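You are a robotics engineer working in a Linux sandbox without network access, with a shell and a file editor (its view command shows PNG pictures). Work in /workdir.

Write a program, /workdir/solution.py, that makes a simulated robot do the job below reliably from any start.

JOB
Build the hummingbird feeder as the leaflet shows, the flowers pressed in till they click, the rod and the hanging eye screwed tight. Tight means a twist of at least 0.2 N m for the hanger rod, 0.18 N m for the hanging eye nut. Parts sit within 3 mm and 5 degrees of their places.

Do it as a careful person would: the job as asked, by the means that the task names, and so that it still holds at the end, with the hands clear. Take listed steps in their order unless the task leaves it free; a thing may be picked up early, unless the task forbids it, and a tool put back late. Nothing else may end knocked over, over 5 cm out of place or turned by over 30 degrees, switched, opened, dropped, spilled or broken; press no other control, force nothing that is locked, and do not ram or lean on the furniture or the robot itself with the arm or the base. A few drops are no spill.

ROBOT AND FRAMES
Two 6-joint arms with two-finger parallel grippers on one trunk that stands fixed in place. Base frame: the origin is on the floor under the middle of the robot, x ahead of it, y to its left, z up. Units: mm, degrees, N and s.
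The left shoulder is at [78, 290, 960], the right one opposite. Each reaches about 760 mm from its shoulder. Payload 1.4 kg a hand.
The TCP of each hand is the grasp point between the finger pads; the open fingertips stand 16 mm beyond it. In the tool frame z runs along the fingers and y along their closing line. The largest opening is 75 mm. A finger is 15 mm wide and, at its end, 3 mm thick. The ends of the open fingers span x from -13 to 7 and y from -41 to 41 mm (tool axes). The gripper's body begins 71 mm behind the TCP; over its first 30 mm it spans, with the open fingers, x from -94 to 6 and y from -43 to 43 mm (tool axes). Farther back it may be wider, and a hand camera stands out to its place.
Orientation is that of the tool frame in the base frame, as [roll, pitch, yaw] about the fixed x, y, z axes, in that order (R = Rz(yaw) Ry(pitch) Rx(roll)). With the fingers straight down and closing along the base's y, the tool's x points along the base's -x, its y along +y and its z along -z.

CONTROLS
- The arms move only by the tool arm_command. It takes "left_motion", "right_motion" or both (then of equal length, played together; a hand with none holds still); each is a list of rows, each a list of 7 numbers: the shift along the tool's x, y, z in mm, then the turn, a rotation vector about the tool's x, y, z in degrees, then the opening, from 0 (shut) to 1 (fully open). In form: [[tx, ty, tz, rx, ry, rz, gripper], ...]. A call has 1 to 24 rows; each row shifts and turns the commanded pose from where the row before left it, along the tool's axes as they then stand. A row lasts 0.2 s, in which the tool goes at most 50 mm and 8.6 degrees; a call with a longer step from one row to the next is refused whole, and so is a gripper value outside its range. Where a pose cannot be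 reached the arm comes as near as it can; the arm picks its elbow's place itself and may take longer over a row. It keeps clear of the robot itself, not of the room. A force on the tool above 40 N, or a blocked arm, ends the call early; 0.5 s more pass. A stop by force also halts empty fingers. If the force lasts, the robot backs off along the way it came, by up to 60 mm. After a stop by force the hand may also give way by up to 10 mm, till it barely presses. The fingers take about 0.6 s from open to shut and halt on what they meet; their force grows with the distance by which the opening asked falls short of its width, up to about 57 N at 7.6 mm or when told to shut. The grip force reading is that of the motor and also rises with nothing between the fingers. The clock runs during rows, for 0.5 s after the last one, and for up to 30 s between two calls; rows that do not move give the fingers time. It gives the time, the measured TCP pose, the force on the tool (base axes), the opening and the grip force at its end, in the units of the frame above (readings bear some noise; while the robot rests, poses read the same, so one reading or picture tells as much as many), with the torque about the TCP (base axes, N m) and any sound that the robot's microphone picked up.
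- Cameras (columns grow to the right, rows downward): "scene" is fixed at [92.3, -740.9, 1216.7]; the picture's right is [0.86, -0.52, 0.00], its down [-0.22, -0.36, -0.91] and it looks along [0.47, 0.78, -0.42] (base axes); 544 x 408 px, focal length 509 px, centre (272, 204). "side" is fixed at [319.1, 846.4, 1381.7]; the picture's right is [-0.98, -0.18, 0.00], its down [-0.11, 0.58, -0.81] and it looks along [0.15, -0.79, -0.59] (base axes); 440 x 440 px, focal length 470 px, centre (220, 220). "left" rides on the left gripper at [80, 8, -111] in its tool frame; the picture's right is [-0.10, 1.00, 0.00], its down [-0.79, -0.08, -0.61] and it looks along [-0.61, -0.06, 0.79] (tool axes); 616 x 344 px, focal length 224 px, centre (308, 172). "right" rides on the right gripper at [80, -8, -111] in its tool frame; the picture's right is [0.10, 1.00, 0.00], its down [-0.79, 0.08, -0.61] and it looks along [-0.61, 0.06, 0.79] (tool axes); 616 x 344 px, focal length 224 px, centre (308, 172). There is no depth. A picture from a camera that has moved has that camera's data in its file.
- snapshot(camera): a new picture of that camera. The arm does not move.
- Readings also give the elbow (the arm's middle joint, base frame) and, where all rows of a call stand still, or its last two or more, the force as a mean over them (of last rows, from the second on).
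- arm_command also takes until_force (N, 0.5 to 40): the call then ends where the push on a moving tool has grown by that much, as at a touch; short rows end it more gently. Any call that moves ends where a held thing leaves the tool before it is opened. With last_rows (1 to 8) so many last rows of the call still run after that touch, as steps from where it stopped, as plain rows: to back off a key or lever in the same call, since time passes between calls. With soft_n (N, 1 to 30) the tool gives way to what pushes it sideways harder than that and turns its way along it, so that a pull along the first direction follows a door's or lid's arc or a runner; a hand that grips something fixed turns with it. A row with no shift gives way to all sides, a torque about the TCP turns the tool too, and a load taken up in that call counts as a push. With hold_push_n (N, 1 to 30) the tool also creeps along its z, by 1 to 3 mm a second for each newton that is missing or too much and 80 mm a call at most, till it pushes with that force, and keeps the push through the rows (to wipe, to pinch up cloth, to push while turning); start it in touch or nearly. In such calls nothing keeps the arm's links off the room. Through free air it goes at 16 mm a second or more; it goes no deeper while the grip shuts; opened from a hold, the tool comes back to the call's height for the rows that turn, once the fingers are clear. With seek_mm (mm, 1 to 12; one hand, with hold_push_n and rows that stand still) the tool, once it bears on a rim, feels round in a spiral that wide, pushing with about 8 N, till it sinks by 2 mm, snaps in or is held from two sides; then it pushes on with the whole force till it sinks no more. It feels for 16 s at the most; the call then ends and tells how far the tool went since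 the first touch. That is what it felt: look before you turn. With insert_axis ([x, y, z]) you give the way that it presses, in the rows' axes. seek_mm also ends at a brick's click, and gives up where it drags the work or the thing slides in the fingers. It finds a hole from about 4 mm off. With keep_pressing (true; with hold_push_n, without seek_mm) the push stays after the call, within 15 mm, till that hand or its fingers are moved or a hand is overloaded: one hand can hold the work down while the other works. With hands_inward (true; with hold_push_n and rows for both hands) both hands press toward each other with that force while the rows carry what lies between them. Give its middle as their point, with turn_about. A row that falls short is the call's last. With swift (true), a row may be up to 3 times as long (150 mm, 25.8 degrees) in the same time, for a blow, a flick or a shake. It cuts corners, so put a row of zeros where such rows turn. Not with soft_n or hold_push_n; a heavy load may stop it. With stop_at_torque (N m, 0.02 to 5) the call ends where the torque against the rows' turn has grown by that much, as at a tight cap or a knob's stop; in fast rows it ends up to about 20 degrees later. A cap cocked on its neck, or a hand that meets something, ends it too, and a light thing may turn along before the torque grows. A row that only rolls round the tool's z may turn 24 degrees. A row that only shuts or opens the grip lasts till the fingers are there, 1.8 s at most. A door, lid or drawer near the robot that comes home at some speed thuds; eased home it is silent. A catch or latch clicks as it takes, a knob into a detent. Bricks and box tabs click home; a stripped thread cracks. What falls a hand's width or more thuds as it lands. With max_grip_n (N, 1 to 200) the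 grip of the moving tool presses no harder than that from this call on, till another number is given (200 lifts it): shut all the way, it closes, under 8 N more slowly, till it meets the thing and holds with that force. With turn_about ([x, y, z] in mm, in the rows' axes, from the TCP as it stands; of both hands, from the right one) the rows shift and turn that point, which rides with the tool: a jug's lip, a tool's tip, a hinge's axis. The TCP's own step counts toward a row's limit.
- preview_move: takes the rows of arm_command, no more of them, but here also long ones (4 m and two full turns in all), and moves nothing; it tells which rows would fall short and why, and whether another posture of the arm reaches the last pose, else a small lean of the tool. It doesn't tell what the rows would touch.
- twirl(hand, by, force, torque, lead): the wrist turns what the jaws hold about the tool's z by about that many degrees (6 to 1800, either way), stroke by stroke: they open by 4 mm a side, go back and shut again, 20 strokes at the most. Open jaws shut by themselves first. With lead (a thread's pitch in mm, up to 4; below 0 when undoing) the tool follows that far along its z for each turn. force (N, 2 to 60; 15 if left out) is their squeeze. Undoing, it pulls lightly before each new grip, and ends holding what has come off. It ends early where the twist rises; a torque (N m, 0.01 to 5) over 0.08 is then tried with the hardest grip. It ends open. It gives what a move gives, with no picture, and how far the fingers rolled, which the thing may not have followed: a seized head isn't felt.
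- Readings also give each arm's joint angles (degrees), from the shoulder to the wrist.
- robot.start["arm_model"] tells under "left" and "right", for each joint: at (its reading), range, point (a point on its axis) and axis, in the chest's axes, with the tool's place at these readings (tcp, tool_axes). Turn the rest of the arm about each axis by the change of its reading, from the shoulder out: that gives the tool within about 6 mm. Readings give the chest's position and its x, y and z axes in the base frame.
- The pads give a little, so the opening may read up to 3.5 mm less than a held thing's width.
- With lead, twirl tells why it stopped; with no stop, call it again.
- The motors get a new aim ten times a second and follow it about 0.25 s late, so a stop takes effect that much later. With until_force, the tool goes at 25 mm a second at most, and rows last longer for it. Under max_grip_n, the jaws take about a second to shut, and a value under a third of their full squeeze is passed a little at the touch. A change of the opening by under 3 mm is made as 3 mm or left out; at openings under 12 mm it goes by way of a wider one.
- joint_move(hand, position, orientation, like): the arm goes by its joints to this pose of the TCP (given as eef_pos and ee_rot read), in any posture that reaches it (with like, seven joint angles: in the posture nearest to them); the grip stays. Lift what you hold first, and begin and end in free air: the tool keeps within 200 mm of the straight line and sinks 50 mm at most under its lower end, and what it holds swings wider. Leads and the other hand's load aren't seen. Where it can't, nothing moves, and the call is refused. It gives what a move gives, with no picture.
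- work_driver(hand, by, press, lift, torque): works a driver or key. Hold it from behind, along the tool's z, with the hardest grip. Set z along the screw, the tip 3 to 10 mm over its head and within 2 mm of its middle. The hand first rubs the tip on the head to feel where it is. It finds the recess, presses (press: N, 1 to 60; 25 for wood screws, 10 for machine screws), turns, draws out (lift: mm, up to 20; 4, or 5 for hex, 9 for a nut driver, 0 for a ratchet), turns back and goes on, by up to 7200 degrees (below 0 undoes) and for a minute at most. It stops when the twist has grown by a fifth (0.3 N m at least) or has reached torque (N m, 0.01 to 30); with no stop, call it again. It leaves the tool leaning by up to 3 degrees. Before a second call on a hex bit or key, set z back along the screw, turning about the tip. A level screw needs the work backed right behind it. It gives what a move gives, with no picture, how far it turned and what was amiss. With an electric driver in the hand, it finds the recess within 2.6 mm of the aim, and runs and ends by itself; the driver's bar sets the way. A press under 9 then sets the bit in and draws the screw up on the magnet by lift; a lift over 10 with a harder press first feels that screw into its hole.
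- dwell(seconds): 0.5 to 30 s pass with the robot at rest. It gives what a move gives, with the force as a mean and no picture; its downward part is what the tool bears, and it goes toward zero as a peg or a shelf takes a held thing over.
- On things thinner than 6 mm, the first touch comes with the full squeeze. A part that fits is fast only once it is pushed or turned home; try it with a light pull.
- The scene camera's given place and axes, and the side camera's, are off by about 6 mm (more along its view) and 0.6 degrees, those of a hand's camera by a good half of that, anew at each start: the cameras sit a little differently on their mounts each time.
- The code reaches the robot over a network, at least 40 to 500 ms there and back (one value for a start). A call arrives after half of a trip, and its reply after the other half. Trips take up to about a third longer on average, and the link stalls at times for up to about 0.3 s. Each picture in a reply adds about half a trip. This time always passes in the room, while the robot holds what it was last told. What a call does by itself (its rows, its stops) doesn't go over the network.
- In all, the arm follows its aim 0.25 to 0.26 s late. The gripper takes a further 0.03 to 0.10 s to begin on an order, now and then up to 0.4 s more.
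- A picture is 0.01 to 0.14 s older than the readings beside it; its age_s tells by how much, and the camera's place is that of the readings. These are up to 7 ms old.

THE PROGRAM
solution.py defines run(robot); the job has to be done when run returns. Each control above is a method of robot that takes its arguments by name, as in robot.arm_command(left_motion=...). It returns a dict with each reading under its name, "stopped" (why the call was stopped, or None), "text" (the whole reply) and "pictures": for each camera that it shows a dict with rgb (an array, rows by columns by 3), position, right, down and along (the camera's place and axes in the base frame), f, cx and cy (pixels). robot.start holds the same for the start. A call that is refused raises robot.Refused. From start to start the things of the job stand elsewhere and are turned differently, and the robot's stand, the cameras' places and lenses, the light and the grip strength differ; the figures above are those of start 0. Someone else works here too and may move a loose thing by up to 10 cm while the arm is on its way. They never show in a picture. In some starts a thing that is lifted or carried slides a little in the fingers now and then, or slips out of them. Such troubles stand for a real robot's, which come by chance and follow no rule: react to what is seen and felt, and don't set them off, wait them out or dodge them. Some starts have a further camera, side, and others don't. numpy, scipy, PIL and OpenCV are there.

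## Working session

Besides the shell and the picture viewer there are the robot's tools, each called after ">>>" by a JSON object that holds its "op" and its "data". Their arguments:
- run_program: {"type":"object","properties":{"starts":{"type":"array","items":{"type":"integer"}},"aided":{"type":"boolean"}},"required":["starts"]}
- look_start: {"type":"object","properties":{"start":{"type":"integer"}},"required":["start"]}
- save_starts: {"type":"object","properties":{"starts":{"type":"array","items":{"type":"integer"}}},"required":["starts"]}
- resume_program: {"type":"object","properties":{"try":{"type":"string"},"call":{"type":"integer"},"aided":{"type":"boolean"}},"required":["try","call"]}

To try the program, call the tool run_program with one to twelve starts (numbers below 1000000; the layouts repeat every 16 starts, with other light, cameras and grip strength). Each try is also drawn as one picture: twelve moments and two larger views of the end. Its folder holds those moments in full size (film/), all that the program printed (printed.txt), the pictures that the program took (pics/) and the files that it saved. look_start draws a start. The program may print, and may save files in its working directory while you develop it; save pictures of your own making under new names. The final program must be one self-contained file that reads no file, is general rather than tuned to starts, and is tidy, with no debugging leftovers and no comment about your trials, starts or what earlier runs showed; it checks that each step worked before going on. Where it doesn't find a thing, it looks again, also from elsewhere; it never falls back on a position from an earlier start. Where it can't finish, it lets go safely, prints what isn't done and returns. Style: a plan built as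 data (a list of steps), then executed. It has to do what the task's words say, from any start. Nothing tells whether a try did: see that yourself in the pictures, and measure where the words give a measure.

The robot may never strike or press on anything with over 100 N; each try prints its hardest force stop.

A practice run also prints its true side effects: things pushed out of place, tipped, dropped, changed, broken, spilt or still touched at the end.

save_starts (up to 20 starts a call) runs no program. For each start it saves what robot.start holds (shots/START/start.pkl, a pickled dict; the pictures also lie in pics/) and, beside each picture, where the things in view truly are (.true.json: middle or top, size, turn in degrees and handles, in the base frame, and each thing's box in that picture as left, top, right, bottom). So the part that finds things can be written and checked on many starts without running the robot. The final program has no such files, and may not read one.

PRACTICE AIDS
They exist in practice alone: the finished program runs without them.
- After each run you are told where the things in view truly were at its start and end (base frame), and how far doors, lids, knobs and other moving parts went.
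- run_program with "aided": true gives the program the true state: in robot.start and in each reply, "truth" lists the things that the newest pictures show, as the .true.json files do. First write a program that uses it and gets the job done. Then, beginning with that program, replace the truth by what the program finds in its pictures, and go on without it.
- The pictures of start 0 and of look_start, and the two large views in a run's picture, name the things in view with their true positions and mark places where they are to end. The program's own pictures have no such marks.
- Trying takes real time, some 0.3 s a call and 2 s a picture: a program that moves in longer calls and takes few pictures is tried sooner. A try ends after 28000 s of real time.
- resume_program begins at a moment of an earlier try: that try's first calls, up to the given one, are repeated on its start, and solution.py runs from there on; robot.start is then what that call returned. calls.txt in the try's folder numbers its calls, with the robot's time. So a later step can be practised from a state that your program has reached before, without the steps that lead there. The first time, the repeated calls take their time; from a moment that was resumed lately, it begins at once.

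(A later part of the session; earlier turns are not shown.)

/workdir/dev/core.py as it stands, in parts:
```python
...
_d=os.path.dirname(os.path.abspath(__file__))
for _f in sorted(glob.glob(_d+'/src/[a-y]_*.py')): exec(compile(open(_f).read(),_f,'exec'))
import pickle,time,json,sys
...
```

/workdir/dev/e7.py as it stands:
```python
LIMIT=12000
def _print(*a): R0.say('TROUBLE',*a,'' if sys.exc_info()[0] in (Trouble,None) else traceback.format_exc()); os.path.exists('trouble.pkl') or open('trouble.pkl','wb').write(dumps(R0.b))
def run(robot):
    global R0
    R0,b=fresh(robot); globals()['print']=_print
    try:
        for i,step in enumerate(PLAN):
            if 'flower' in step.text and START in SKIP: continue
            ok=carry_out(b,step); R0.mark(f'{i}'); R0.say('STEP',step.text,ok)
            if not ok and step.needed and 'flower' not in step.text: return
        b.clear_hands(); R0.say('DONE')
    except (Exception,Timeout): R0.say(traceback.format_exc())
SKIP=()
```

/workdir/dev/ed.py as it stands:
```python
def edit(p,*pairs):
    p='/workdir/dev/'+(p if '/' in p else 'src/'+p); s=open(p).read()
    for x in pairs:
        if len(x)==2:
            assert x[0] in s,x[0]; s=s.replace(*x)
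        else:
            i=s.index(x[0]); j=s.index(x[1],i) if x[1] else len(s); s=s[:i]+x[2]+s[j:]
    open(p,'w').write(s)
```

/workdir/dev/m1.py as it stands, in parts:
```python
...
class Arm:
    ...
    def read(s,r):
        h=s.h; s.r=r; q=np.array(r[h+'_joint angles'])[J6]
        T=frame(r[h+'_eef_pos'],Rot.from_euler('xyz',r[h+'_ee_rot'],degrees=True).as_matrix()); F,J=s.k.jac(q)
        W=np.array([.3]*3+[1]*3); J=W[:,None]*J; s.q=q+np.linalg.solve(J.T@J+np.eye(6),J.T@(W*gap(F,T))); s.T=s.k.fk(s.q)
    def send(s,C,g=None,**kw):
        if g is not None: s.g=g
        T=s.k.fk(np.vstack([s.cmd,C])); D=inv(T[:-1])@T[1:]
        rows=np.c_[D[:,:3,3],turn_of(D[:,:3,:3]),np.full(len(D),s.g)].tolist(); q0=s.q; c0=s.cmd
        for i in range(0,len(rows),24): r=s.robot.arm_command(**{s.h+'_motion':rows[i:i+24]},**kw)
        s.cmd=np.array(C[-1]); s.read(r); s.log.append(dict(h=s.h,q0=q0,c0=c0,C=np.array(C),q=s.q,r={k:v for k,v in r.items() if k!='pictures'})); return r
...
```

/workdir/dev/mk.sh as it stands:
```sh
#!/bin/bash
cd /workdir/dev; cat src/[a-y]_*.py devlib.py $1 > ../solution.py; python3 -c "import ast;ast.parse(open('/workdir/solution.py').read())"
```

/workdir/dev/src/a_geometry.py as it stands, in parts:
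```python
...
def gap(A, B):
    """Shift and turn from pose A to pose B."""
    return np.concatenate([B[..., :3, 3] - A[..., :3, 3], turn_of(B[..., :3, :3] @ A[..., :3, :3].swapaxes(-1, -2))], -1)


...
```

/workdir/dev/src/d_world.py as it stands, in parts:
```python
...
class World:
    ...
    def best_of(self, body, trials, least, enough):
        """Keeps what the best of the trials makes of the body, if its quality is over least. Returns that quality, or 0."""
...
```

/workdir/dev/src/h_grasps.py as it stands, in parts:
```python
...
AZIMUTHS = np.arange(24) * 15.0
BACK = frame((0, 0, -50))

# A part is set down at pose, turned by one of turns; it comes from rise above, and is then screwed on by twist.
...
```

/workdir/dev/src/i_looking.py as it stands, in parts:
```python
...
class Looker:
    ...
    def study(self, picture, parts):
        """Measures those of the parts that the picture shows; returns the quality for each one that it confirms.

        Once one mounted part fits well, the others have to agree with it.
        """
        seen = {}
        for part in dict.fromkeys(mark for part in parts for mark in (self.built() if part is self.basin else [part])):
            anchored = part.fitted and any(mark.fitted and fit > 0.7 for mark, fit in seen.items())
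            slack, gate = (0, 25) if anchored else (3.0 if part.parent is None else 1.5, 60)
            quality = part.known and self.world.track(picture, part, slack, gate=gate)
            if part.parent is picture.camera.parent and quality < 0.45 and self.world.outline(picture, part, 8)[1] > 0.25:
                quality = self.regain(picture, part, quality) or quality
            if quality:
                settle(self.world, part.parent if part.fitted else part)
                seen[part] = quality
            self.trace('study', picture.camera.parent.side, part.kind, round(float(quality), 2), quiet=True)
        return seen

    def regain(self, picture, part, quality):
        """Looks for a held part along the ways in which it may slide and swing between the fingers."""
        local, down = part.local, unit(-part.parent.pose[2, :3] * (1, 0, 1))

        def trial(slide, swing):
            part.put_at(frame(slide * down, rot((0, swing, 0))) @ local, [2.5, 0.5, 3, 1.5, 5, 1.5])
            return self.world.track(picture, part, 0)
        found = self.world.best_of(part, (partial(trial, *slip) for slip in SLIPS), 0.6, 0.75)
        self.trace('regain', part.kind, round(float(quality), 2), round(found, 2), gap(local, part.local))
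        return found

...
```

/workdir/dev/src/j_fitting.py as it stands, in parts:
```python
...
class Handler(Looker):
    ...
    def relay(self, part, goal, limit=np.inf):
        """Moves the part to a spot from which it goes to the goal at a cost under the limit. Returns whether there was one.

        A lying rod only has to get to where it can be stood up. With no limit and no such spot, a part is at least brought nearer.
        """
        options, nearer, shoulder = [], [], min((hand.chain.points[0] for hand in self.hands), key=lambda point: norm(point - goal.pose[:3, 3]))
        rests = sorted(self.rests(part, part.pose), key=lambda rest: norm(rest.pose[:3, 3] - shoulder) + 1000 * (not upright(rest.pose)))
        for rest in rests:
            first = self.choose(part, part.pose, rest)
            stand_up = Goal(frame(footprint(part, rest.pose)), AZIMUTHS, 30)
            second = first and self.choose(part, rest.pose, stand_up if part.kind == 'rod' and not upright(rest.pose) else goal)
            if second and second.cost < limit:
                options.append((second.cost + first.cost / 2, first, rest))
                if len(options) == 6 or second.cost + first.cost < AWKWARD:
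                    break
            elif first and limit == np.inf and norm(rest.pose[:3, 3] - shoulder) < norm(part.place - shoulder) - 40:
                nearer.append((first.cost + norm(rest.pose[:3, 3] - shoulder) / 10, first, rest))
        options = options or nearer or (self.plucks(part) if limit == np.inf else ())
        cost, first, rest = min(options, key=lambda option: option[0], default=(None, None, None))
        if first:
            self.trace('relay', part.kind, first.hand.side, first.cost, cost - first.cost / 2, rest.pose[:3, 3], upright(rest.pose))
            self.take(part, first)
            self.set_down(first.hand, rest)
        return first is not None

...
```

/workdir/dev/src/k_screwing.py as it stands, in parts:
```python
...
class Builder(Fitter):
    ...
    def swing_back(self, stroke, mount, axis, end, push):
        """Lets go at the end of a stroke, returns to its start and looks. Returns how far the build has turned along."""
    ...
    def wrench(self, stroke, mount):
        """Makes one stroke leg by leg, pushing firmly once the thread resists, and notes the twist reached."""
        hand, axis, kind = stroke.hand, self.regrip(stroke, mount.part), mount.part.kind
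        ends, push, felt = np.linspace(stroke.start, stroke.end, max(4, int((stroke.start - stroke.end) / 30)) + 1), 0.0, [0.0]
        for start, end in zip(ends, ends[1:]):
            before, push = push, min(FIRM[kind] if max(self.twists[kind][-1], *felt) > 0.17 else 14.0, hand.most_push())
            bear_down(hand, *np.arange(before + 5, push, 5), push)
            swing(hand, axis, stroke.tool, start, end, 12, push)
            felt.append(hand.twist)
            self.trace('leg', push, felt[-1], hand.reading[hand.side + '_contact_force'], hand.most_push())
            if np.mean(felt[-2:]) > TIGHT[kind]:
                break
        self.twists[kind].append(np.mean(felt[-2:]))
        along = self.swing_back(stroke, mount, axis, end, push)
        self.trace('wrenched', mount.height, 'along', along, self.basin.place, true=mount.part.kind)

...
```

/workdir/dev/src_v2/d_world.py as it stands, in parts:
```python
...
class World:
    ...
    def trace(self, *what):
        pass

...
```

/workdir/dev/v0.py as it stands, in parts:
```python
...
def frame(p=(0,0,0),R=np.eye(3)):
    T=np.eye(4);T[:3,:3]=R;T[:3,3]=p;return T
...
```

```bash
cd /workdir/dev; cat src/c_pictures.py src/g_hand.py
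```

```text
# ---------------------------------------------------------------- pictures

def colour_match(colour, rgb):
    """How much each pixel looks like the named colour, from 0 to 1."""
    r, g, b = rgb[..., 0], rgb[..., 1], rgb[..., 2]
    total, hue = r + g + b + 30, (g - b) / (np.maximum(r - b, 0) + 6)
    if colour == 'red':
        return ramp(hue, 0.36, 0.2) * ramp(r - g, 18, 36)
    if colour == 'green':
        return ramp((g - r) / total, 0, 0.06)
    if colour == 'yellow':
        return ramp((g - b) / (r + 10), 0.42, 0.55) * ramp(hue, 0.62, 0.74) * ramp((g - r) / total, 0.05, 0.02)
    return ramp(b / (np.maximum(r, g) + 5), 0.62, 0.76) * ramp(total, 150, 260)


def brassy(rgb, ground):
    """Brass has the hue of wood, but less blue than whatever lies around it."""
    r, g, b = rgb[..., 0], rgb[..., 1], rgb[..., 2]
    hue, bluer = (g - b) / (np.maximum(r - b, 0) + 6), (ground[..., 2] + 5) / (ground[..., 0] + 15) - (b + 5) / (r + 15)
    return ramp(bluer, 0.04, 0.16) * ramp(hue, 0.2, 0.33) * ramp(r - g, -8, 4)


def gleaming(rgb, ground):
    """Where brass mirrors the light, it is brighter than the wood and has more green."""
    r, g, b = rgb[..., 0], rgb[..., 1], rgb[..., 2]
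    greener = (g + 5) / (r + 15) - (ground[..., 1] + 5) / (ground[..., 0] + 15)
    return ramp(g - ground[..., 1], 3, 15) * ramp(greener, 0.01, 0.05) * ramp(r - b, 15, 40) * ramp(r - g, -8, 4)


def yellower(rgb, ground):
    """In shadow a flower turns brown, but it stays yellower than the wood around it."""
    def tint(colour):
        return (colour[..., 1] - colour[..., 2]) / (colour[..., 0] + 20)
    return ramp(tint(rgb) - tint(ground), 0.1, 0.22) * ramp(tint(rgb), 0.36, 0.46) * ramp(rgb[..., 0] - rgb[..., 1], -12, 0)


def leaning(colour, rgb):
    """How far each pixel leans to the named colour, whatever the light; a step of 1 is a clear one."""
    r, g, b = rgb[..., 0], rgb[..., 1], rgb[..., 2]
    total = r + g + b + 20
    if colour == 'red':
        return (r - 2 * g + b) / total / 0.25
    if colour == 'green':
        return (g - r) / total / 0.1
    if colour == 'yellow':
        return (np.minimum(r, g) - b) / total / 0.08
    return (b - r) / total / 0.12


LEAST_LEANING = {'red': 0.4, 'green': -1.0, 'yellow': 1.2, 'white': -1.8}


def edge_match(look, inside, outside):
    """How much the colours on the two sides look like such an edge, from 0 to 1."""
    if look == 'glossy':
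        return np.maximum(edge_match('green', inside, outside), 0.8 * edge_match('dark', inside, outside))
    if look in ('dark', 'lit'):
        brighter = np.log((outside.sum(-1) + 40) / (inside.sum(-1) + 40))
        return ramp(brighter, 0.1, 0.6) if look == 'dark' else ramp(-brighter, 0.03, 0.25)
    contrast = ramp(norm(inside - outside) / np.sqrt(np.minimum(inside.sum(-1) + outside.sum(-1) + 60, 500) / 500), 8, 45)
    if look == 'any':
        return 0.7 * contrast
    if look == 'brass':
        shines = ramp(outside[..., 0], 75, 50) * ramp(inside[..., 0] - outside[..., 0], 6, 20) * ramp(inside[..., 1] - inside[..., 2], 6, 14)
        dull = (0.35 + 0.65 * np.maximum(brassy(inside, outside), shines)) * (1 - 0.8 * brassy(outside, inside))
        return np.sqrt(contrast) * np.maximum(dull, gleaming(inside, outside))
    lean = leaning(look, inside)
    step = np.maximum(ramp(lean - leaning(look, outside), 0.25, 1), 0.35 * contrast * ramp(lean - leaning(look, outside), -0.4, 0))
    return np.maximum(colour_match(look, inside) - colour_match(look, outside), step * ramp(lean - LEAST_LEANING[look], 0, 0.6))


Outline = namedtuple('Outline', 'points tangents outward looks')


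def whole_outline(contours, eye, spacing):
    """Points on the contours as the eye sees them, spacing (radians) apart."""
    found = [(*contour(eye, spacing * norm(eye)), look) for look, contour in contours]
    return Outline(*(np.concatenate([piece[i] for piece in found]) for i in range(3)),
                   np.concatenate([np.full(len(piece[0]), piece[3]) for piece in found]))


class Picture:
    """One picture of a hand's camera. Points are given in the camera's axes."""

    def __init__(self, camera, data):
        self.camera, self.rgb, self.f = camera, data['rgb'].astype(np.float32), data['f']
        self.centre, self.size = np.array([data['cx'], data['cy']]) - 0.5, np.array(self.rgb.shape[1::-1])

    @cached_property
    def smooth(self):
        return cv2.GaussianBlur(self.rgb, (0, 0), 0.7)

    @cached_property
    def ground(self):
        return cv2.medianBlur(self.smooth.astype(np.uint8), 61).astype(np.float32)

    def pixel(self, points):
        return self.centre + self.f * points[..., :2] / np.maximum(points[..., 2:], 1)

    def ray(self, pixel):
        return unit(np.append((pixel - self.centre) / self.f, 1))

    def within(self, points, border=4):
        pixel = self.pixel(points)
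        return (points[..., 2] > 20) & ((pixel > border) & (pixel < self.size - 1 - border)).all(-1)

    def sample(self, pixel, exact=False):
        image, how = (self.rgb, cv2.INTER_CUBIC) if exact else (self.smooth, cv2.INTER_LINEAR)
        return np.maximum(cv2.remap(image, pixel.astype(np.float32), None, how, borderMode=cv2.BORDER_REPLICATE), 0)

    def normals(self, C, outline):
        points = put(C, outline.points)
        pixel = self.pixel(points)
        along, out = (self.pixel(points + 0.1 * way @ C[:3, :3].T) - pixel for way in (outline.tangents, outline.outward))
        normal = unit(along[:, ::-1] * (-1, 1))
        return points, pixel, normal * np.sign((out * normal).sum(1))[:, None]

    def scores(self, C, outline, shifts, spread):
        """How well the outline, at pose C and moved by each of the shifts, lies on edges."""
        points, _, normal = self.normals(C, outline)
        points = points + shifts[:, None]
        pixel, seen = self.pixel(points), self.within(points)
        inside, outside = self.sample(pixel - spread * normal), self.sample(pixel + spread * normal)
        total = sum((edge_match(look, inside[:, k], outside[:, k]) * seen[:, k]).sum(1)
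                    for look in set(outline.looks) for k in [outline.looks == look])
        return total / np.maximum(seen.sum(1), 0.6 * len(normal))

    def edges(self, pixel, normal, looks, reach):
        """Along each normal, the offset of the best edge within reach (pixels), how good it is, and whether there is light to see it by."""
        offsets = np.arange(-reach - 2, reach + 2.1, 0.5)
        strip, beside = pixel[:, None] + offsets[:, None] * normal[:, None], 0.7 * normal[:, None, ::-1] * (-1, 1)
        rgb = (self.sample(strip + beside, True) + self.sample(strip - beside, True)) / 2
        slope = norm(rgb[:, 2:] - rgb[:, :-2])
        before, at, after = slope[:, 2:-4], slope[:, 3:-3], slope[:, 4:-2]
        match = np.zeros(at.shape)
        for look in set(looks):
            k = looks == look
            match[k] = edge_match(look, rgb[k, 1:-7], rgb[k, 7:-1])
        match *= (at >= before) & (at > after)
        best = np.arange(len(at)), (match * at / (at + 20) * np.exp(-0.5 * (offsets[4:-4] / reach) ** 2)).argmax(1)
        a, b, c = before[best], at[best], after[best]
        offset = offsets[4:-4][best[1]] + np.clip(0.25 * (a - c) / np.minimum(a - 2 * b + c, -1e-6), -0.5, 0.5)
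        return offset, match[best], ramp(rgb.sum(-1).max(1), 40, 120)

    def brass(self):
        return brassy(self.smooth, self.ground) * ramp(norm(self.smooth - self.ground), 25, 45) * (self.ground[..., 0] > 50)

    def blobs(self, colour):
        """Middle pixel and area of each patch of a colour, the largest first."""
        match = self.brass() if colour == 'brass' else colour_match(colour, self.smooth)
        on_wood = self.ground[..., 0] > 1.3 * self.ground[..., 2] + 15
        if colour == 'yellow':
            match = np.maximum(match, yellower(self.smooth, self.ground) * on_wood)
        if colour == 'green':
            match = np.maximum(match, ramp(leaning(colour, self.smooth), -0.3, 0.5) * ramp(self.smooth[..., 1] - self.smooth[..., 2], 1, 6) * on_wood)
        mask = cv2.morphologyEx((match > 0.5).astype(np.uint8), cv2.MORPH_CLOSE, np.ones((3, 3)))
        _, _, stats, middles = cv2.connectedComponentsWithStats(mask)
        return [(middles[i], stats[i, 4]) for i in np.argsort(-stats[:, 4]) if i and stats[i, 4] > 12]

    def glints(self, radius):
        """The middles of brassy spots of that radius (pixels) whose brightness changes in all directions, the clearest first."""
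        down, across = np.gradient(np.log(self.smooth.sum(-1) + 40))
        xx, xy, yy, brass = (cv2.GaussianBlur(x, (0, 0), radius) for x in (across ** 2, across * down, down ** 2, self.brass()))
        detail = np.sqrt(np.maximum((xx + yy) / 2 - np.hypot((xx - yy) / 2, xy), 0) * radius / 6) * ramp(brass, 0, 0.5)
        rows, columns = np.where((detail == cv2.dilate(detail, np.ones((3 * radius | 1,) * 2))) & (detail > 0.055))
        return np.c_[columns, rows][np.argsort(-detail[rows, columns])]


# ---------------------------------------------------------------- moving

FRICTION = np.array([(0.28, 0.15, 0.34, 0.72, 0.66, 0.7), (0, 0.52, 0.29, 0.05, 0, 0)])
SAG = np.array([0.0, -0.085, -0.15, -0.25, 0.0, 0.0])
DELAY = np.array([0.0, 0.05, 0.06, 0.08, 0.1, 0.08])
STIFFNESS = np.radians([80, 80, 80, 10, 10, 10])
LIFT = np.array([0.0, -1.0, 0.0, 1.0, 0.0, 0.0])
TUCKED = np.array([0.0, 80.0])
OPEN = 75.0


class Trouble(Exception):
    """A step did not work."""


def pointing(azimuth, pitch):
    """Tool axes with the fingers leaning by pitch from straight down toward the azimuth."""
    return rot(np.multiply.outer(azimuth, UP)) @ rot(np.multiply.outer(pitch, (0, -1, 0))) @ np.diag([-1.0, 1.0, -1.0])


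def eased(count):
    return (1 - np.cos(np.pi * np.arange(1, count + 1) / count))[:, None] / 2


class Hand(Arm):
    """Drives an arm. Each joint trails its command by its friction, so the command leads it by as much."""

    def __init__(self, robot, world, side):
        super().__init__(world, robot.start, side)
        self.robot, self.reading, self.rows, self.sounds = robot, robot.start, [], ''
        self.command, self.grip, self.held_width, self.taken_at = self.q.copy(), 1.0, 0.0, None
        self.trail = np.zeros(6)

    @property
    def friction(self):
        return self.drag(self.q)[0]

    @property
    def twist(self):
        """The torque with which the tool turns something clockwise, seen from above."""
        return self.reading[self.side + '_ft_torque'][2]

    @property
    def slack(self):
        """The command at which the joints, as they stand, push on nothing."""
        return self.q + self.drag(self.q)[1]

    def drag(self, q):
        """By how many degrees friction and sag keep the joints from their command."""
        load = self.chain.loads(q)
        return FRICTION[0] + FRICTION[1] * np.abs(load) + self.trail, SAG * load

    def queue(self, commands):
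        """Adds rows to the next call; a step too long for one row is split."""
        for command in commands:
            for count in range(1, 40):
                poses = self.chain.links(np.linspace(self.command, command, count + 1))[0]
                steps = inv(poses[:-1]) @ poses[1:]
                rows = np.c_[steps[:, :3, 3], turn_of(steps[:, :3, :3]), np.full(count, self.grip)]
                if norm(rows[:, :3]).max() < 120 and norm(rows[:, 3:6]).max() < 25:
                    break
            self.rows, self.command = self.rows + list(rows), np.array(command)

    def send(self, commands, **options):
        """Plays the rows. Returns whether they ran to their end."""
        self.queue(commands)
        rows, self.rows = np.array(self.rows), []
        if (norm(rows[:, :3]) > 49).any() or (norm(rows[:, 3:6]) > 8.5).any():
            options['swift'] = True
        for first in range(0, len(rows), 24):
            self.reading = self.robot.arm_command(**{self.side + '_motion': rows[first:first + 24].tolist()}, **options)
            self.sounds += str(self.reading.get('heard') or '')
            for arm in self.world.arms:
                arm.read(self.reading)
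            if self.reading['stopped']:
                self.command = self.q.copy()
                break
        if self.held and self.width < max(self.held_width - 6, 0.3 * self.held_width):
            part = self.lose()
            raise Trouble('the %s slipped out' % part.kind)
        return not self.reading['stopped']

    def lose(self):
        part, self.held = self.held, None
        part.hand_to(None)
        part.put_at(raised(part.pose, self.world.board - put(part.pose, part.shape.cloud)[:, 2].min()), [20, 20, 5, 10, 10, 0])
        part.sure = False
        return part

    def follow(self, path, rest=2, free=True, push=0.0):
        """Takes the joints along the path, a row for each of its points, pushing down with the tool if asked."""
        start, at, lead, way, commands = self.q, self.q, self.command - self.slack, np.zeros(6), []
        lead = np.clip(lead, -self.friction, self.friction)
        speeds = np.gradient(np.vstack([start, path, path[-1]]), axis=0)[1:-1] / 0.2
        speeds[-1] = 0
        for q, speed, friction, sag in zip(path, speeds, *self.drag(path)):
            moves = np.abs(q - at) > 0.12
            way = np.where(moves, np.sign(q - at), way)
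            lead = np.where(moves, way * friction, lead)
            at = np.where(moves | (np.sign(q - at) == way), q, at)
            commands.append(at + lead + sag + DELAY * speed + (self.lead_for(q, push) if push else 0))
        done = self.send(commands + commands[-1:] * rest)
        if done and free:
            self.catch_up(way * (np.abs(self.q - start) > 0.4) * (way == np.sign(self.q - start)))
        return done

    def catch_up(self, way):
        """The rows only shift the robot's command, which so drifts off. After a free move, the joints show where it lies."""
        lead = self.command - self.slack
        misses = lead - np.where(way, way * self.friction, np.clip(lead, -self.friction, self.friction))
        usual = np.clip(misses, -0.6, 0.6)
        self.trail = np.clip(self.trail + 0.06 * way * usual, -0.25, 0.4)
        self.command = self.command - 0.25 * usual - np.where(np.abs(misses) > 1.6, 1, 0.5) * (misses - usual)

    def line(self, goal, speed=110, **options):
        """Moves the tool straight to a true pose."""
        step = gap(self.pose, goal)
        length = max(norm(step[:3]), 2.5 * norm(step[3:]))
        path, room = self.solve(moved(self.pose, eased(int(6 * length / speed + 0.4 * np.sqrt(length)) + 2) * step))
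        if room.min() < -4 or np.abs(np.diff(np.vstack([self.q, path]), axis=0)).max() > 25:
            raise Trouble('the %s arm does not reach' % self.side)
        return self.follow(path, **options)

    def rise(self, height, **options):
        """Raises the tool straight up or, where the joints do not allow that, by the shoulder alone."""
        if self.solve(raised(self.pose, np.linspace(0, height, 4)))[1].min() > -3:
            return self.line(raised(self.pose, height), **options)
        return self.dip(self.pose[:3, 3], -height)

    def clearance(self, poses, points, width):
        """For each tool pose, the gripper's distance from the nearest of the points (80 at most), and its lowest height."""
        low = np.min([put(pose, block.corners)[..., 2].min(-1) for pose, block in self.blocks(poses, width)], 0)
        points = points[points[:, 2] > low.min() - 40]
        points = points[norm(points[:, None] - put(poses[::3], (-20, 0, -90))).min(1) < 260]
        near = np.full(len(poses), 80.0)
        for pose, block in self.blocks(poses, width) if len(points) else ():
            near = np.minimum(near, block.distance(pose, points))
        return near, low

    def cloud(self, q=None):
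        """Points on this arm and on what it holds, for the other arm to keep away from."""
        q = self.q if q is None else q
        joints, tool = self.chain.links(q)[1], self.pose_at(q)
        corners = [put(pose, (block.corners[:, None] + block.corners).reshape(-1, 3)[::3] / 2) for pose, block in self.blocks(tool)]
        forearm = line(joints[2], joints[3], 40)[0][:, None] + 45 * np.r_[np.eye(3), -np.eye(3)]
        load = [put(tool @ self.held.local, self.held.cloud)] if self.held else []
        return np.concatenate(corners + load + [forearm.reshape(-1, 3)])

    def obstacles(self, skip=(), arms=True):
        clouds = [put(part.pose, part.shape.cloud) for part in self.world.things()
                  if part not in skip and part.parent not in skip and not part.carried]
        return np.concatenate(clouds + [arm.cloud() for arm in self.world.arms if arms and arm is not self] + [np.zeros((1, 3))])

    def room_along(self, path, points):
        """The distance of the gripper and of what it holds from the points and the board, along a path."""
        poses = self.pose_at(path)
        near, low = self.clearance(poses, points, self.width if self.held else max(self.width, self.grip * OPEN))
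        if self.held:
            load = put(poses @ self.held.local, self.held.cloud[::4])
            middle, bottom, top = load.mean(1), load[..., 2].min(1), load[..., 2].max(1)
            radius = norm((load - middle[:, None])[..., :2]).max(1)
            aside = norm(points[None, :, :2] - middle[:, None, :2]) - radius[:, None]
            apart = np.maximum(bottom[:, None] - points[:, 2], points[:, 2] - top[:, None])
            near, low = np.minimum(near, np.maximum(aside, apart).min(1)), np.minimum(low, bottom)
        return np.minimum(near, low - self.world.board - BOARD)

    def route(self, q, start=None):
        """The way by the joints to q that rises least while it keeps clear, and how much room it has to spare."""
        start = self.q if start is None else start
        points, u, best = self.obstacles(), np.linspace(0, 1, 25)[:, None], (-np.inf, None)
        ends = self.room_along(np.array([start, q]), points)
        for height, wait in ((0, 0), (4, 0.03), (8, 0.07), (13, 0.11), (19, 0.13), (13, 0.25), (26, 0.13), (26, 0.27)):
            across = ramp(u, wait, 1 - wait)
            hump = np.sin(np.pi / 2 * np.minimum(ramp(u, 0, 0.35), ramp(u, 1, 0.65)))
            path = start + (q - start) * (3 * across ** 2 - 2 * across ** 3 if height else u) + height * hump * LIFT
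            path = np.clip(path, np.minimum(self.chain.limits[0] + 3, np.minimum(start, q)),
                           np.maximum(self.chain.limits[1] - 3, np.maximum(start, q)))
            tool = self.pose_at(path)[:, :3, 3]
            wanted = np.minimum(25, np.minimum(ends[0] - 2 + 0.25 * norm(tool - tool[0]), ends[1] - 2 + 0.25 * norm(tool - tool[-1])))
            best = max(best, ((self.room_along(path, points) - wanted).min(), path), key=lambda way: way[0])
            if best[0] > 0:
                break
        return best

    def detour(self, q):
        """The best way to q by a place higher up, or nearer to the trunk, than its two ends."""
        ways = []
        for end in (q, self.q):
            for via in (end + 14 * LIFT, end + 28 * LIFT, np.r_[end[0], TUCKED, end[3:]]):
                via = np.clip(via, self.chain.limits[0] + 3, self.chain.limits[1] - 3)
                if self.room_along(via[None], self.obstacles())[0] > 15:
                    legs = self.route(via), self.route(q, via)
                    ways.append((min(spare for spare, _ in legs), np.vstack([path for _, path in legs])))
                    if ways[-1][0] > 0:
                        return ways[-1]
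        return max(ways, key=lambda way: way[0], default=(-np.inf, None))

    def travel(self, path, speed):
        length = np.r_[0, np.cumsum(np.abs(np.diff(path, axis=0) * (1.2, 1.2, 1, 0.8, 0.7, 0.55)).max(1) + 1e-9)]
        stations = eased(int(6 * length[-1] / speed + 0.5 * np.sqrt(length[-1])) + 2)[:, 0] * length[-1]
        if not self.follow(np.array([np.interp(stations, length, joint) for joint in path.T]).T):
            raise Trouble('the %s arm was stopped on its way' % self.side)

    def reach(self, poses):
        """Joint angles for tool poses, wherever the arm now stands, and their room."""
        wrist = put(poses, (-44, 0, -166)) - self.chain.points[0]
        q = np.zeros(poses.shape[:-2] + (6,)) + (0, 35, 90, 35, 90, 0)
        q[..., 0] = -heading(wrist)
        q[..., 5] = np.clip((heading(poses[..., :3, 1]) - heading(wrist) + 90) % 360 - 180, -125, 125)
        return self.solve(poses, q)

    def outside(self, pose, least=45):
        """A pose clear of all things, which the arm reaches, and from which the open fingers slide straight to this one."""
        slant, far, lean = np.reshape(np.meshgrid([0, 25, -25, 50, -50, 75, -75, 100, -100], [least, 70, 100], [0, 12, 24]), (3, -1))
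        outward = unit(np.cross(pose[:3, 3] - self.chain.points[0], UP))
        steps = np.c_[far[:, None] * around(slant)[:, [1, 0]] @ (pose[:3, [0, 2]] * (1, -1)).T, np.outer(lean, outward)]
        effort, points, best = 0.05 * far + 0.1 * lean + 0.03 * np.abs(slant), self.obstacles(), (-np.inf, pose)
        reached = self.reach(moved(pose, steps))[1] > 2
        for i in np.argsort(effort):
            if reached[i] and 14 - effort[i] > best[0]:
                poses = moved(pose, np.outer(np.linspace(0, 1, 9), steps[i]))
                near, low = self.clearance(poses, points, self.grip * OPEN)
                if near.min() > min(near[0], 4) - 1.5 and low.min() > min(low[0] - 1, self.world.board + 25) and self.reach(poses[1:])[1].min() > -2:
                    shut = min(self.clearance(poses[-1:], points, width)[0][0] for width in (0, 25, 50))
                    best = max(best, (min(shut, 14) - effort[i], poses[-1]), key=lambda way: way[0])
        return best[1]

    def withdraw(self):
        if self.clearance(self.pose[None], self.obstacles(arms=False), 0)[0][0] < 14 or self.pose[2, 3] < self.world.board + 50:
            self.line(self.outside(self.pose))

    def set_fingers(self, width, force=None):
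        self.grip = float(np.clip(width / OPEN, 0, 1))
        return self.send([self.command], **({'max_grip_n': force} if force else {}))

    def sway(self, point):
        """How a point of the tool moves for each degree of each joint."""
        return (lever(point - self.pose[:3, 3]) @ self.kinematics()[1])[:3]

    def above(self, point, height):
        """The shift that raises a point of the tool along the arc on which the shoulder alone moves it."""
        along = self.sway(point)[:, 1]
        return height * along / along[2]

    def miss(self, point, target):
        """How far the target lies beside that arc."""
        along = unit(self.sway(point)[:, 1])
        return target - point - along * (along @ (target - point))

    def trim(self, point, target):
        """Brings the point onto that arc with the wrist, whose roll makes the finest steps. The shoulder keeps the height."""
        whole, step = self.sway(point), np.zeros(6)
        sway = np.array([self.miss(point, point + column) for column in whole.T]).T
        for joints in ([3, 5], [3, 4]):
            step[:] = 0
            step[joints] = np.clip(np.linalg.lstsq(sway[:, joints], self.miss(point, target), rcond=None)[0], -3, 3)
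            if abs(step[5]) < 2.2:
                break
        step[1] = -(whole @ step)[2] / whole[2, 1]
        way = np.sign(step) * (np.abs(step) * norm(whole.T) > (0, 2.0, 0, 0.35, 0.35, 0.15))
        ready = np.where(way != 0, self.slack + way * np.maximum(self.friction, way * (self.command - self.slack)), self.command)
        before = self.q
        self.send([ready + share * np.abs(way) * step for share in (0, 0.6, 1, 1, 1)])
        self.trace('trim', np.round(step * np.abs(way), 2).tolist(), np.round(self.q - before, 2).tolist(), quiet=True)

    def dip(self, point, depth):
        """Lowers a point of the tool by the shoulder alone."""
        step = np.eye(6)[1] * -depth / self.sway(point)[2, 1]
        return self.follow(self.q + np.outer((0.13 / abs(step[1]), 0.45, 0.85, 1), step), free=False)

    def lead_for(self, q, force, point=None):
        """How far the command has to lead the joints to push straight down (N) at a point, by default the TCP."""
        J = self.chain.jacobian(q)[1]
        return -force * (J if point is None else lever(point - self.pose[:3, 3]) @ J)[2] / np.radians(1000) / STIFFNESS

    def most_push(self):
        """The hardest push before the command leads the tool so far that the arm counts as blocked."""
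        lag = self.kinematics()[1] @ self.lead_for(self.q, 1.0)
        return min(105 / norm(lag[:3]), 18 / norm(lag[3:]))

    def press(self, point, force):
        """Pushes a point of the tool straight down for a moment; such a short push may be a little harder."""
        lead = self.lead_for(self.q, min(force, 1.3 * self.most_push()), point)
        self.send([*self.slack + np.outer((0.3, 0.6, 0.85, 1, 1, 1, 0.6, 0.3), lead), self.command, self.command])

    def picture(self):
        return Picture(self.camera, self.robot.snapshot(camera=self.side)['pictures'][self.side])
```

```bash
cd /workdir/dev; cat > final.py <<'E'
"""writes the clean program: python3 final.py out.py"""
import glob,sys,ast,re
s=''.join(open(f).read() for f in sorted(glob.glob('src/[a-y]_*.py')))
s=''.join(l for l in s.splitlines(True) if 'self.trace(' not in l)
def sub(a,b):
    global s
    assert s.count(a)==1,(s.count(a),a); s=s.replace(a,b)
sub("        before = self.q\n        self.send([ready","        self.send([ready")
sub("        along = self.swing_back(stroke, mount, axis, end, push)\n","        self.swing_back(stroke, mount, axis, end, push)\n")
sub("cost, first, rest = min(options","_, first, rest = min(options")
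s,n=re.subn(r"        found = (self\.world\.best_of.*\n)        return found\n",r"        return \1",s); assert n==2
tree=ast.parse(s)
for f in ast.walk(tree):
    if isinstance(f,ast.FunctionDef):
        names=[n for n in ast.walk(f) if isinstance(n,ast.Name)]
        loads={n.id for n in names if isinstance(n.ctx,ast.Load)}
        for v in ({n.id for n in names if isinstance(n.ctx,ast.Store)}|{a.arg for a in f.args.args})-loads-{'_','self'}: print('unused',f.name,v)
used={n.id for n in ast.walk(tree) if isinstance(n,ast.Name) and isinstance(n.ctx,ast.Load)}|{n.attr for n in ast.walk(tree) if isinstance(n,ast.Attribute) and isinstance(n.ctx,ast.Load)}
for n in ast.walk(tree):
    if isinstance(n,(ast.FunctionDef,ast.ClassDef)) and n.name not in used and not n.name.startswith('__'): print('never used',n.name)
    if isinstance(n,ast.Attribute) and isinstance(n.ctx,ast.Store) and n.attr not in used: print('attr never read',n.attr)
for n in tree.body:
    if isinstance(n,ast.Assign) and n.targets[0].id not in used: print('constant never used',n.targets[0].id)
print(len(s.splitlines()),'lines, longest',max(map(len,s.splitlines())))
open(sys.argv[1],'w').write(s)
E
python3 final.py /tmp/clean.py; cat fk.sh; cat fs.py | head -20; grep -nE 'trace|truth|pickle|open\(' /tmp/clean.py
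```

```text
unused contour eye
unused regain quality
constant never used BACK
2360 lines, longest 150
#!/bin/bash
# fk.sh eN.py layouts... : compact dry runs
cd /workdir/dev; KEYS=${KEYS:-'TROUBLE,relay,stroke ,fetch nut,spare -'} python3 fake.py "$@" 2>&1 | grep -v "spare -[0-3]\.\|spare -0" | sed 's/np.float64//g; s/ before.*//; s/^\[[0-9 ]*\] *//' | cut -c1-130 | uniq | awk '{printf "%s; ", $0} /^==/{print ""}'
import sys,re
for n in sys.argv[1:]:
    o=[]; L=open(f'/tmp/fake/start{n}/log.txt').read().replace('np.float64','')
    for l in L.split('\n'):
        l=re.sub(r'^\[[0-9 ]*\] *','',l); w=l.split()
        if not w: continue
        f=lambda s:re.findall(r'-?[0-9.]+',s)
        if w[0]=='fetch':
            m=re.search(r"\('(.).*?, \(?([0-9.]+)\)?, (-?\d+)",l); o.append(f"{w[1][:3]}:{m[1]}{m[3]}°/{m[2]}" if m else w[1][:3]+':None')
        elif w[0]=='relay': p=f(l[l.index('['):]); o.append(f"→{w[2][0]}({float(p[0]):.0f},{float(p[1]):.0f}{'' if w[-1]=='True' else ',lying'})")
        elif w[0]=='carry': o.append(f'CARRY {w[1][0]}{float(w[3]):.0f}°')
        elif w[0]=='stroke': o.append(f'[{w[1][0]}{float(w[2]):.0f}° span {float(w[3])-float(w[4]):.0f}]')
        elif w[0]=='leg' and not o[-1].startswith('max'): o.append(f'max{float(w[-1]):.0f}N')
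        elif w[0]=='TROUBLE': o.append('!!'+l[18:])
        elif w[0]=='move' and float(w[-1])<-4: o.append(f'spare{w[-1]}')
        elif 'Error' in l: o.append(l)
    print(n,' '.join(o),re.findall(r'\[\d+ (\d+)\]',L)[-1]+'s')
```

```bash
cd /workdir/dev; python3 - <<'E'
from ed import edit
edit('i_looking.py',("self.regain(picture, part, quality) or quality","self.regain(picture, part) or quality"),("def regain(self, picture, part, quality):","def regain(self, picture, part):"),("part.kind, round(float(quality), 2), round(found, 2), gap(local","part.kind, round(found, 2), gap(local"))
edit('h_grasps.py',("BACK = frame((0, 0, -50))\n",""))
E
python3 final.py /tmp/clean.py; time KEYS='TROUBLE,Trace,Error' ./fk.sh e7.py 0 1 4 5 8 9 12 13; python3 fs.py 0 1 4 5 8 9 12 13
```

```text
unused contour eye
2359 lines, longest 150
; == 0 820s cpu 22; 
; == 1 784s cpu 22; 
; == 4 832s cpu 27; 
; == 5 789s cpu 22; 
; == 8 816s cpu 36; 
; == 9 884s cpu 23; 
; == 12 886s cpu 23; 
; == 13 857s cpu 19; 
0 cov:l30°/1.7 rin:r38°/5.5 CARRY l30° flo:l0°/1.2 flo:l0°/1.2 flo:l0°/1.3 flo:l30°/7.9 →l(537,51) flo:l15°/2.5 rod:None →r(537,51) rod:l23°/0.8 [l8° span 225] max37N roo:l23°/1.6 cup:l15°/0.3 nut:None →r(537,51) nut:l15°/2.6 [l8° span 225] max38N 820s
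1 cov:l0°/0.1 rin:l8°/3.1 flo:l0°/1.2 flo:l8°/1.3 flo:l23°/2.3 flo:l30°/7.1 →l(394,491) flo:l0°/1.2 rod:l38°/19.1 →l(394,491) rod:l8°/0.1 [l0° span 225] max38N roo:l30°/2.3 cup:l30°/3.2 nut:None →r(391,68) nut:l8°/2.3 [l0° span 225] max39N 784s
4 cov:l0°/0.1 rin:l15°/3.1 flo:l0°/1.2 flo:l0°/1.3 flo:l0°/1.6 flo:l30°/7.4 →l(431,437) flo:l8°/1.3 rod:r53°/63.7 →l(448,507) rod:l15°/0.3 [l8° span 225] max32N roo:l30°/3.3 cup:l38°/12.5 →l(424,458) cup:l15°/0.4 nut:None →r(424,-72) nut:l15°/2.4 [l8° span 165] max35N 832s
5 cov:l0°/0.1 →l(392,457) rin:l23°/4.6 flo:l0°/1.2 flo:l0°/1.2 flo:l0°/1.5 flo:l23°/2.6 rod:l38°/18.6 →l(392,457) rod:l8°/0.1 [l8° span 225] max39N roo:l23°/1.5 cup:l15°/1.0 nut:None →l(397,494) nut:l8°/2.0 [l8° span 225] max41N 789s
8 cov:l0°/0.1 rin:r45°/9.3 flo:l0°/1.2 flo:l23°/2.6 flo:l15°/2.6 flo:l23°/2.8 rod:r53°/63.8 →l(467,507) rod:l15°/0.3 [l8° span 225] max32N roo:l38°/5.3 cup:l15°/2.7 nut:None →r(541,-89) nut:l38°/20.9 →l(467,433) nut:l15°/2.3 [l8° span 158] max35N 816s
9 cov:l8°/0.1 rin:r30°/5.0 CARRY l8° flo:l0°/1.2 flo:l0°/1.2 flo:l8°/1.4 flo:l53°/67.0 →r(455,91) flo:l0°/1.3 rod:None →r(455,91) rod:l8°/0.1 [l0° span 225] max36N roo:l45°/15.2 →l(476,-176) roo:l38°/5.5 cup:l15°/0.3 nut:None →r(455,91) nut:l15°/2.3 [l8° span 218] max38N 884s
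12 cov:l0°/0.1 →l(451,480) rin:l23°/3.7 flo:l23°/3.0 flo:l0°/1.2 flo:l15°/2.2 flo:l30°/7.4 →l(451,443) flo:l0°/1.9 rod:l53°/63.6 →l(451,443) rod:l8°/0.3 [l8° span 225] max33N roo:l53°/33.2 →l(459,-70) roo:l23°/1.5 cup:l38°/12.7 →l(425,-38) cup:l15°/0.3 nut:l15°/2.3 [l8° span 188] max35N 886s
13 cov:l8°/0.2 rin:r30°/4.9 CARRY l8° flo:l0°/1.2 flo:l23°/3.1 flo:l30°/8.2 →r(467,100) flo:l0°/1.3 flo:l38°/19.4 →l(467,100) flo:l0°/1.4 rod:None →r(467,100) rod:l8°/0.1 [l8° span 225] max40N roo:l30°/2.5 cup:l15°/0.3 nut:None →r(499,50) nut:l15°/2.3 [l8° span 225] max41N 857s
real	1m41.800s
user	3m12.020s
sys	0m2.875s
```

```bash
cd /workdir/dev; sed -i 's/^LIMIT=12000/LIMIT=13500/' e7.py; ./mk.sh e7.py; rm -rf src_v7; cp -r src src_v7; df -h /workdir | tail -1; du -sh ../runs; free -m
```

```text
/dev/vda        252G  7.5G   74G  10% /
3.0G	../runs
               total        used        free      shared  buff/cache   available
Mem:            3984         373        2130          13        1726        3611
Swap:              0           0           0
```

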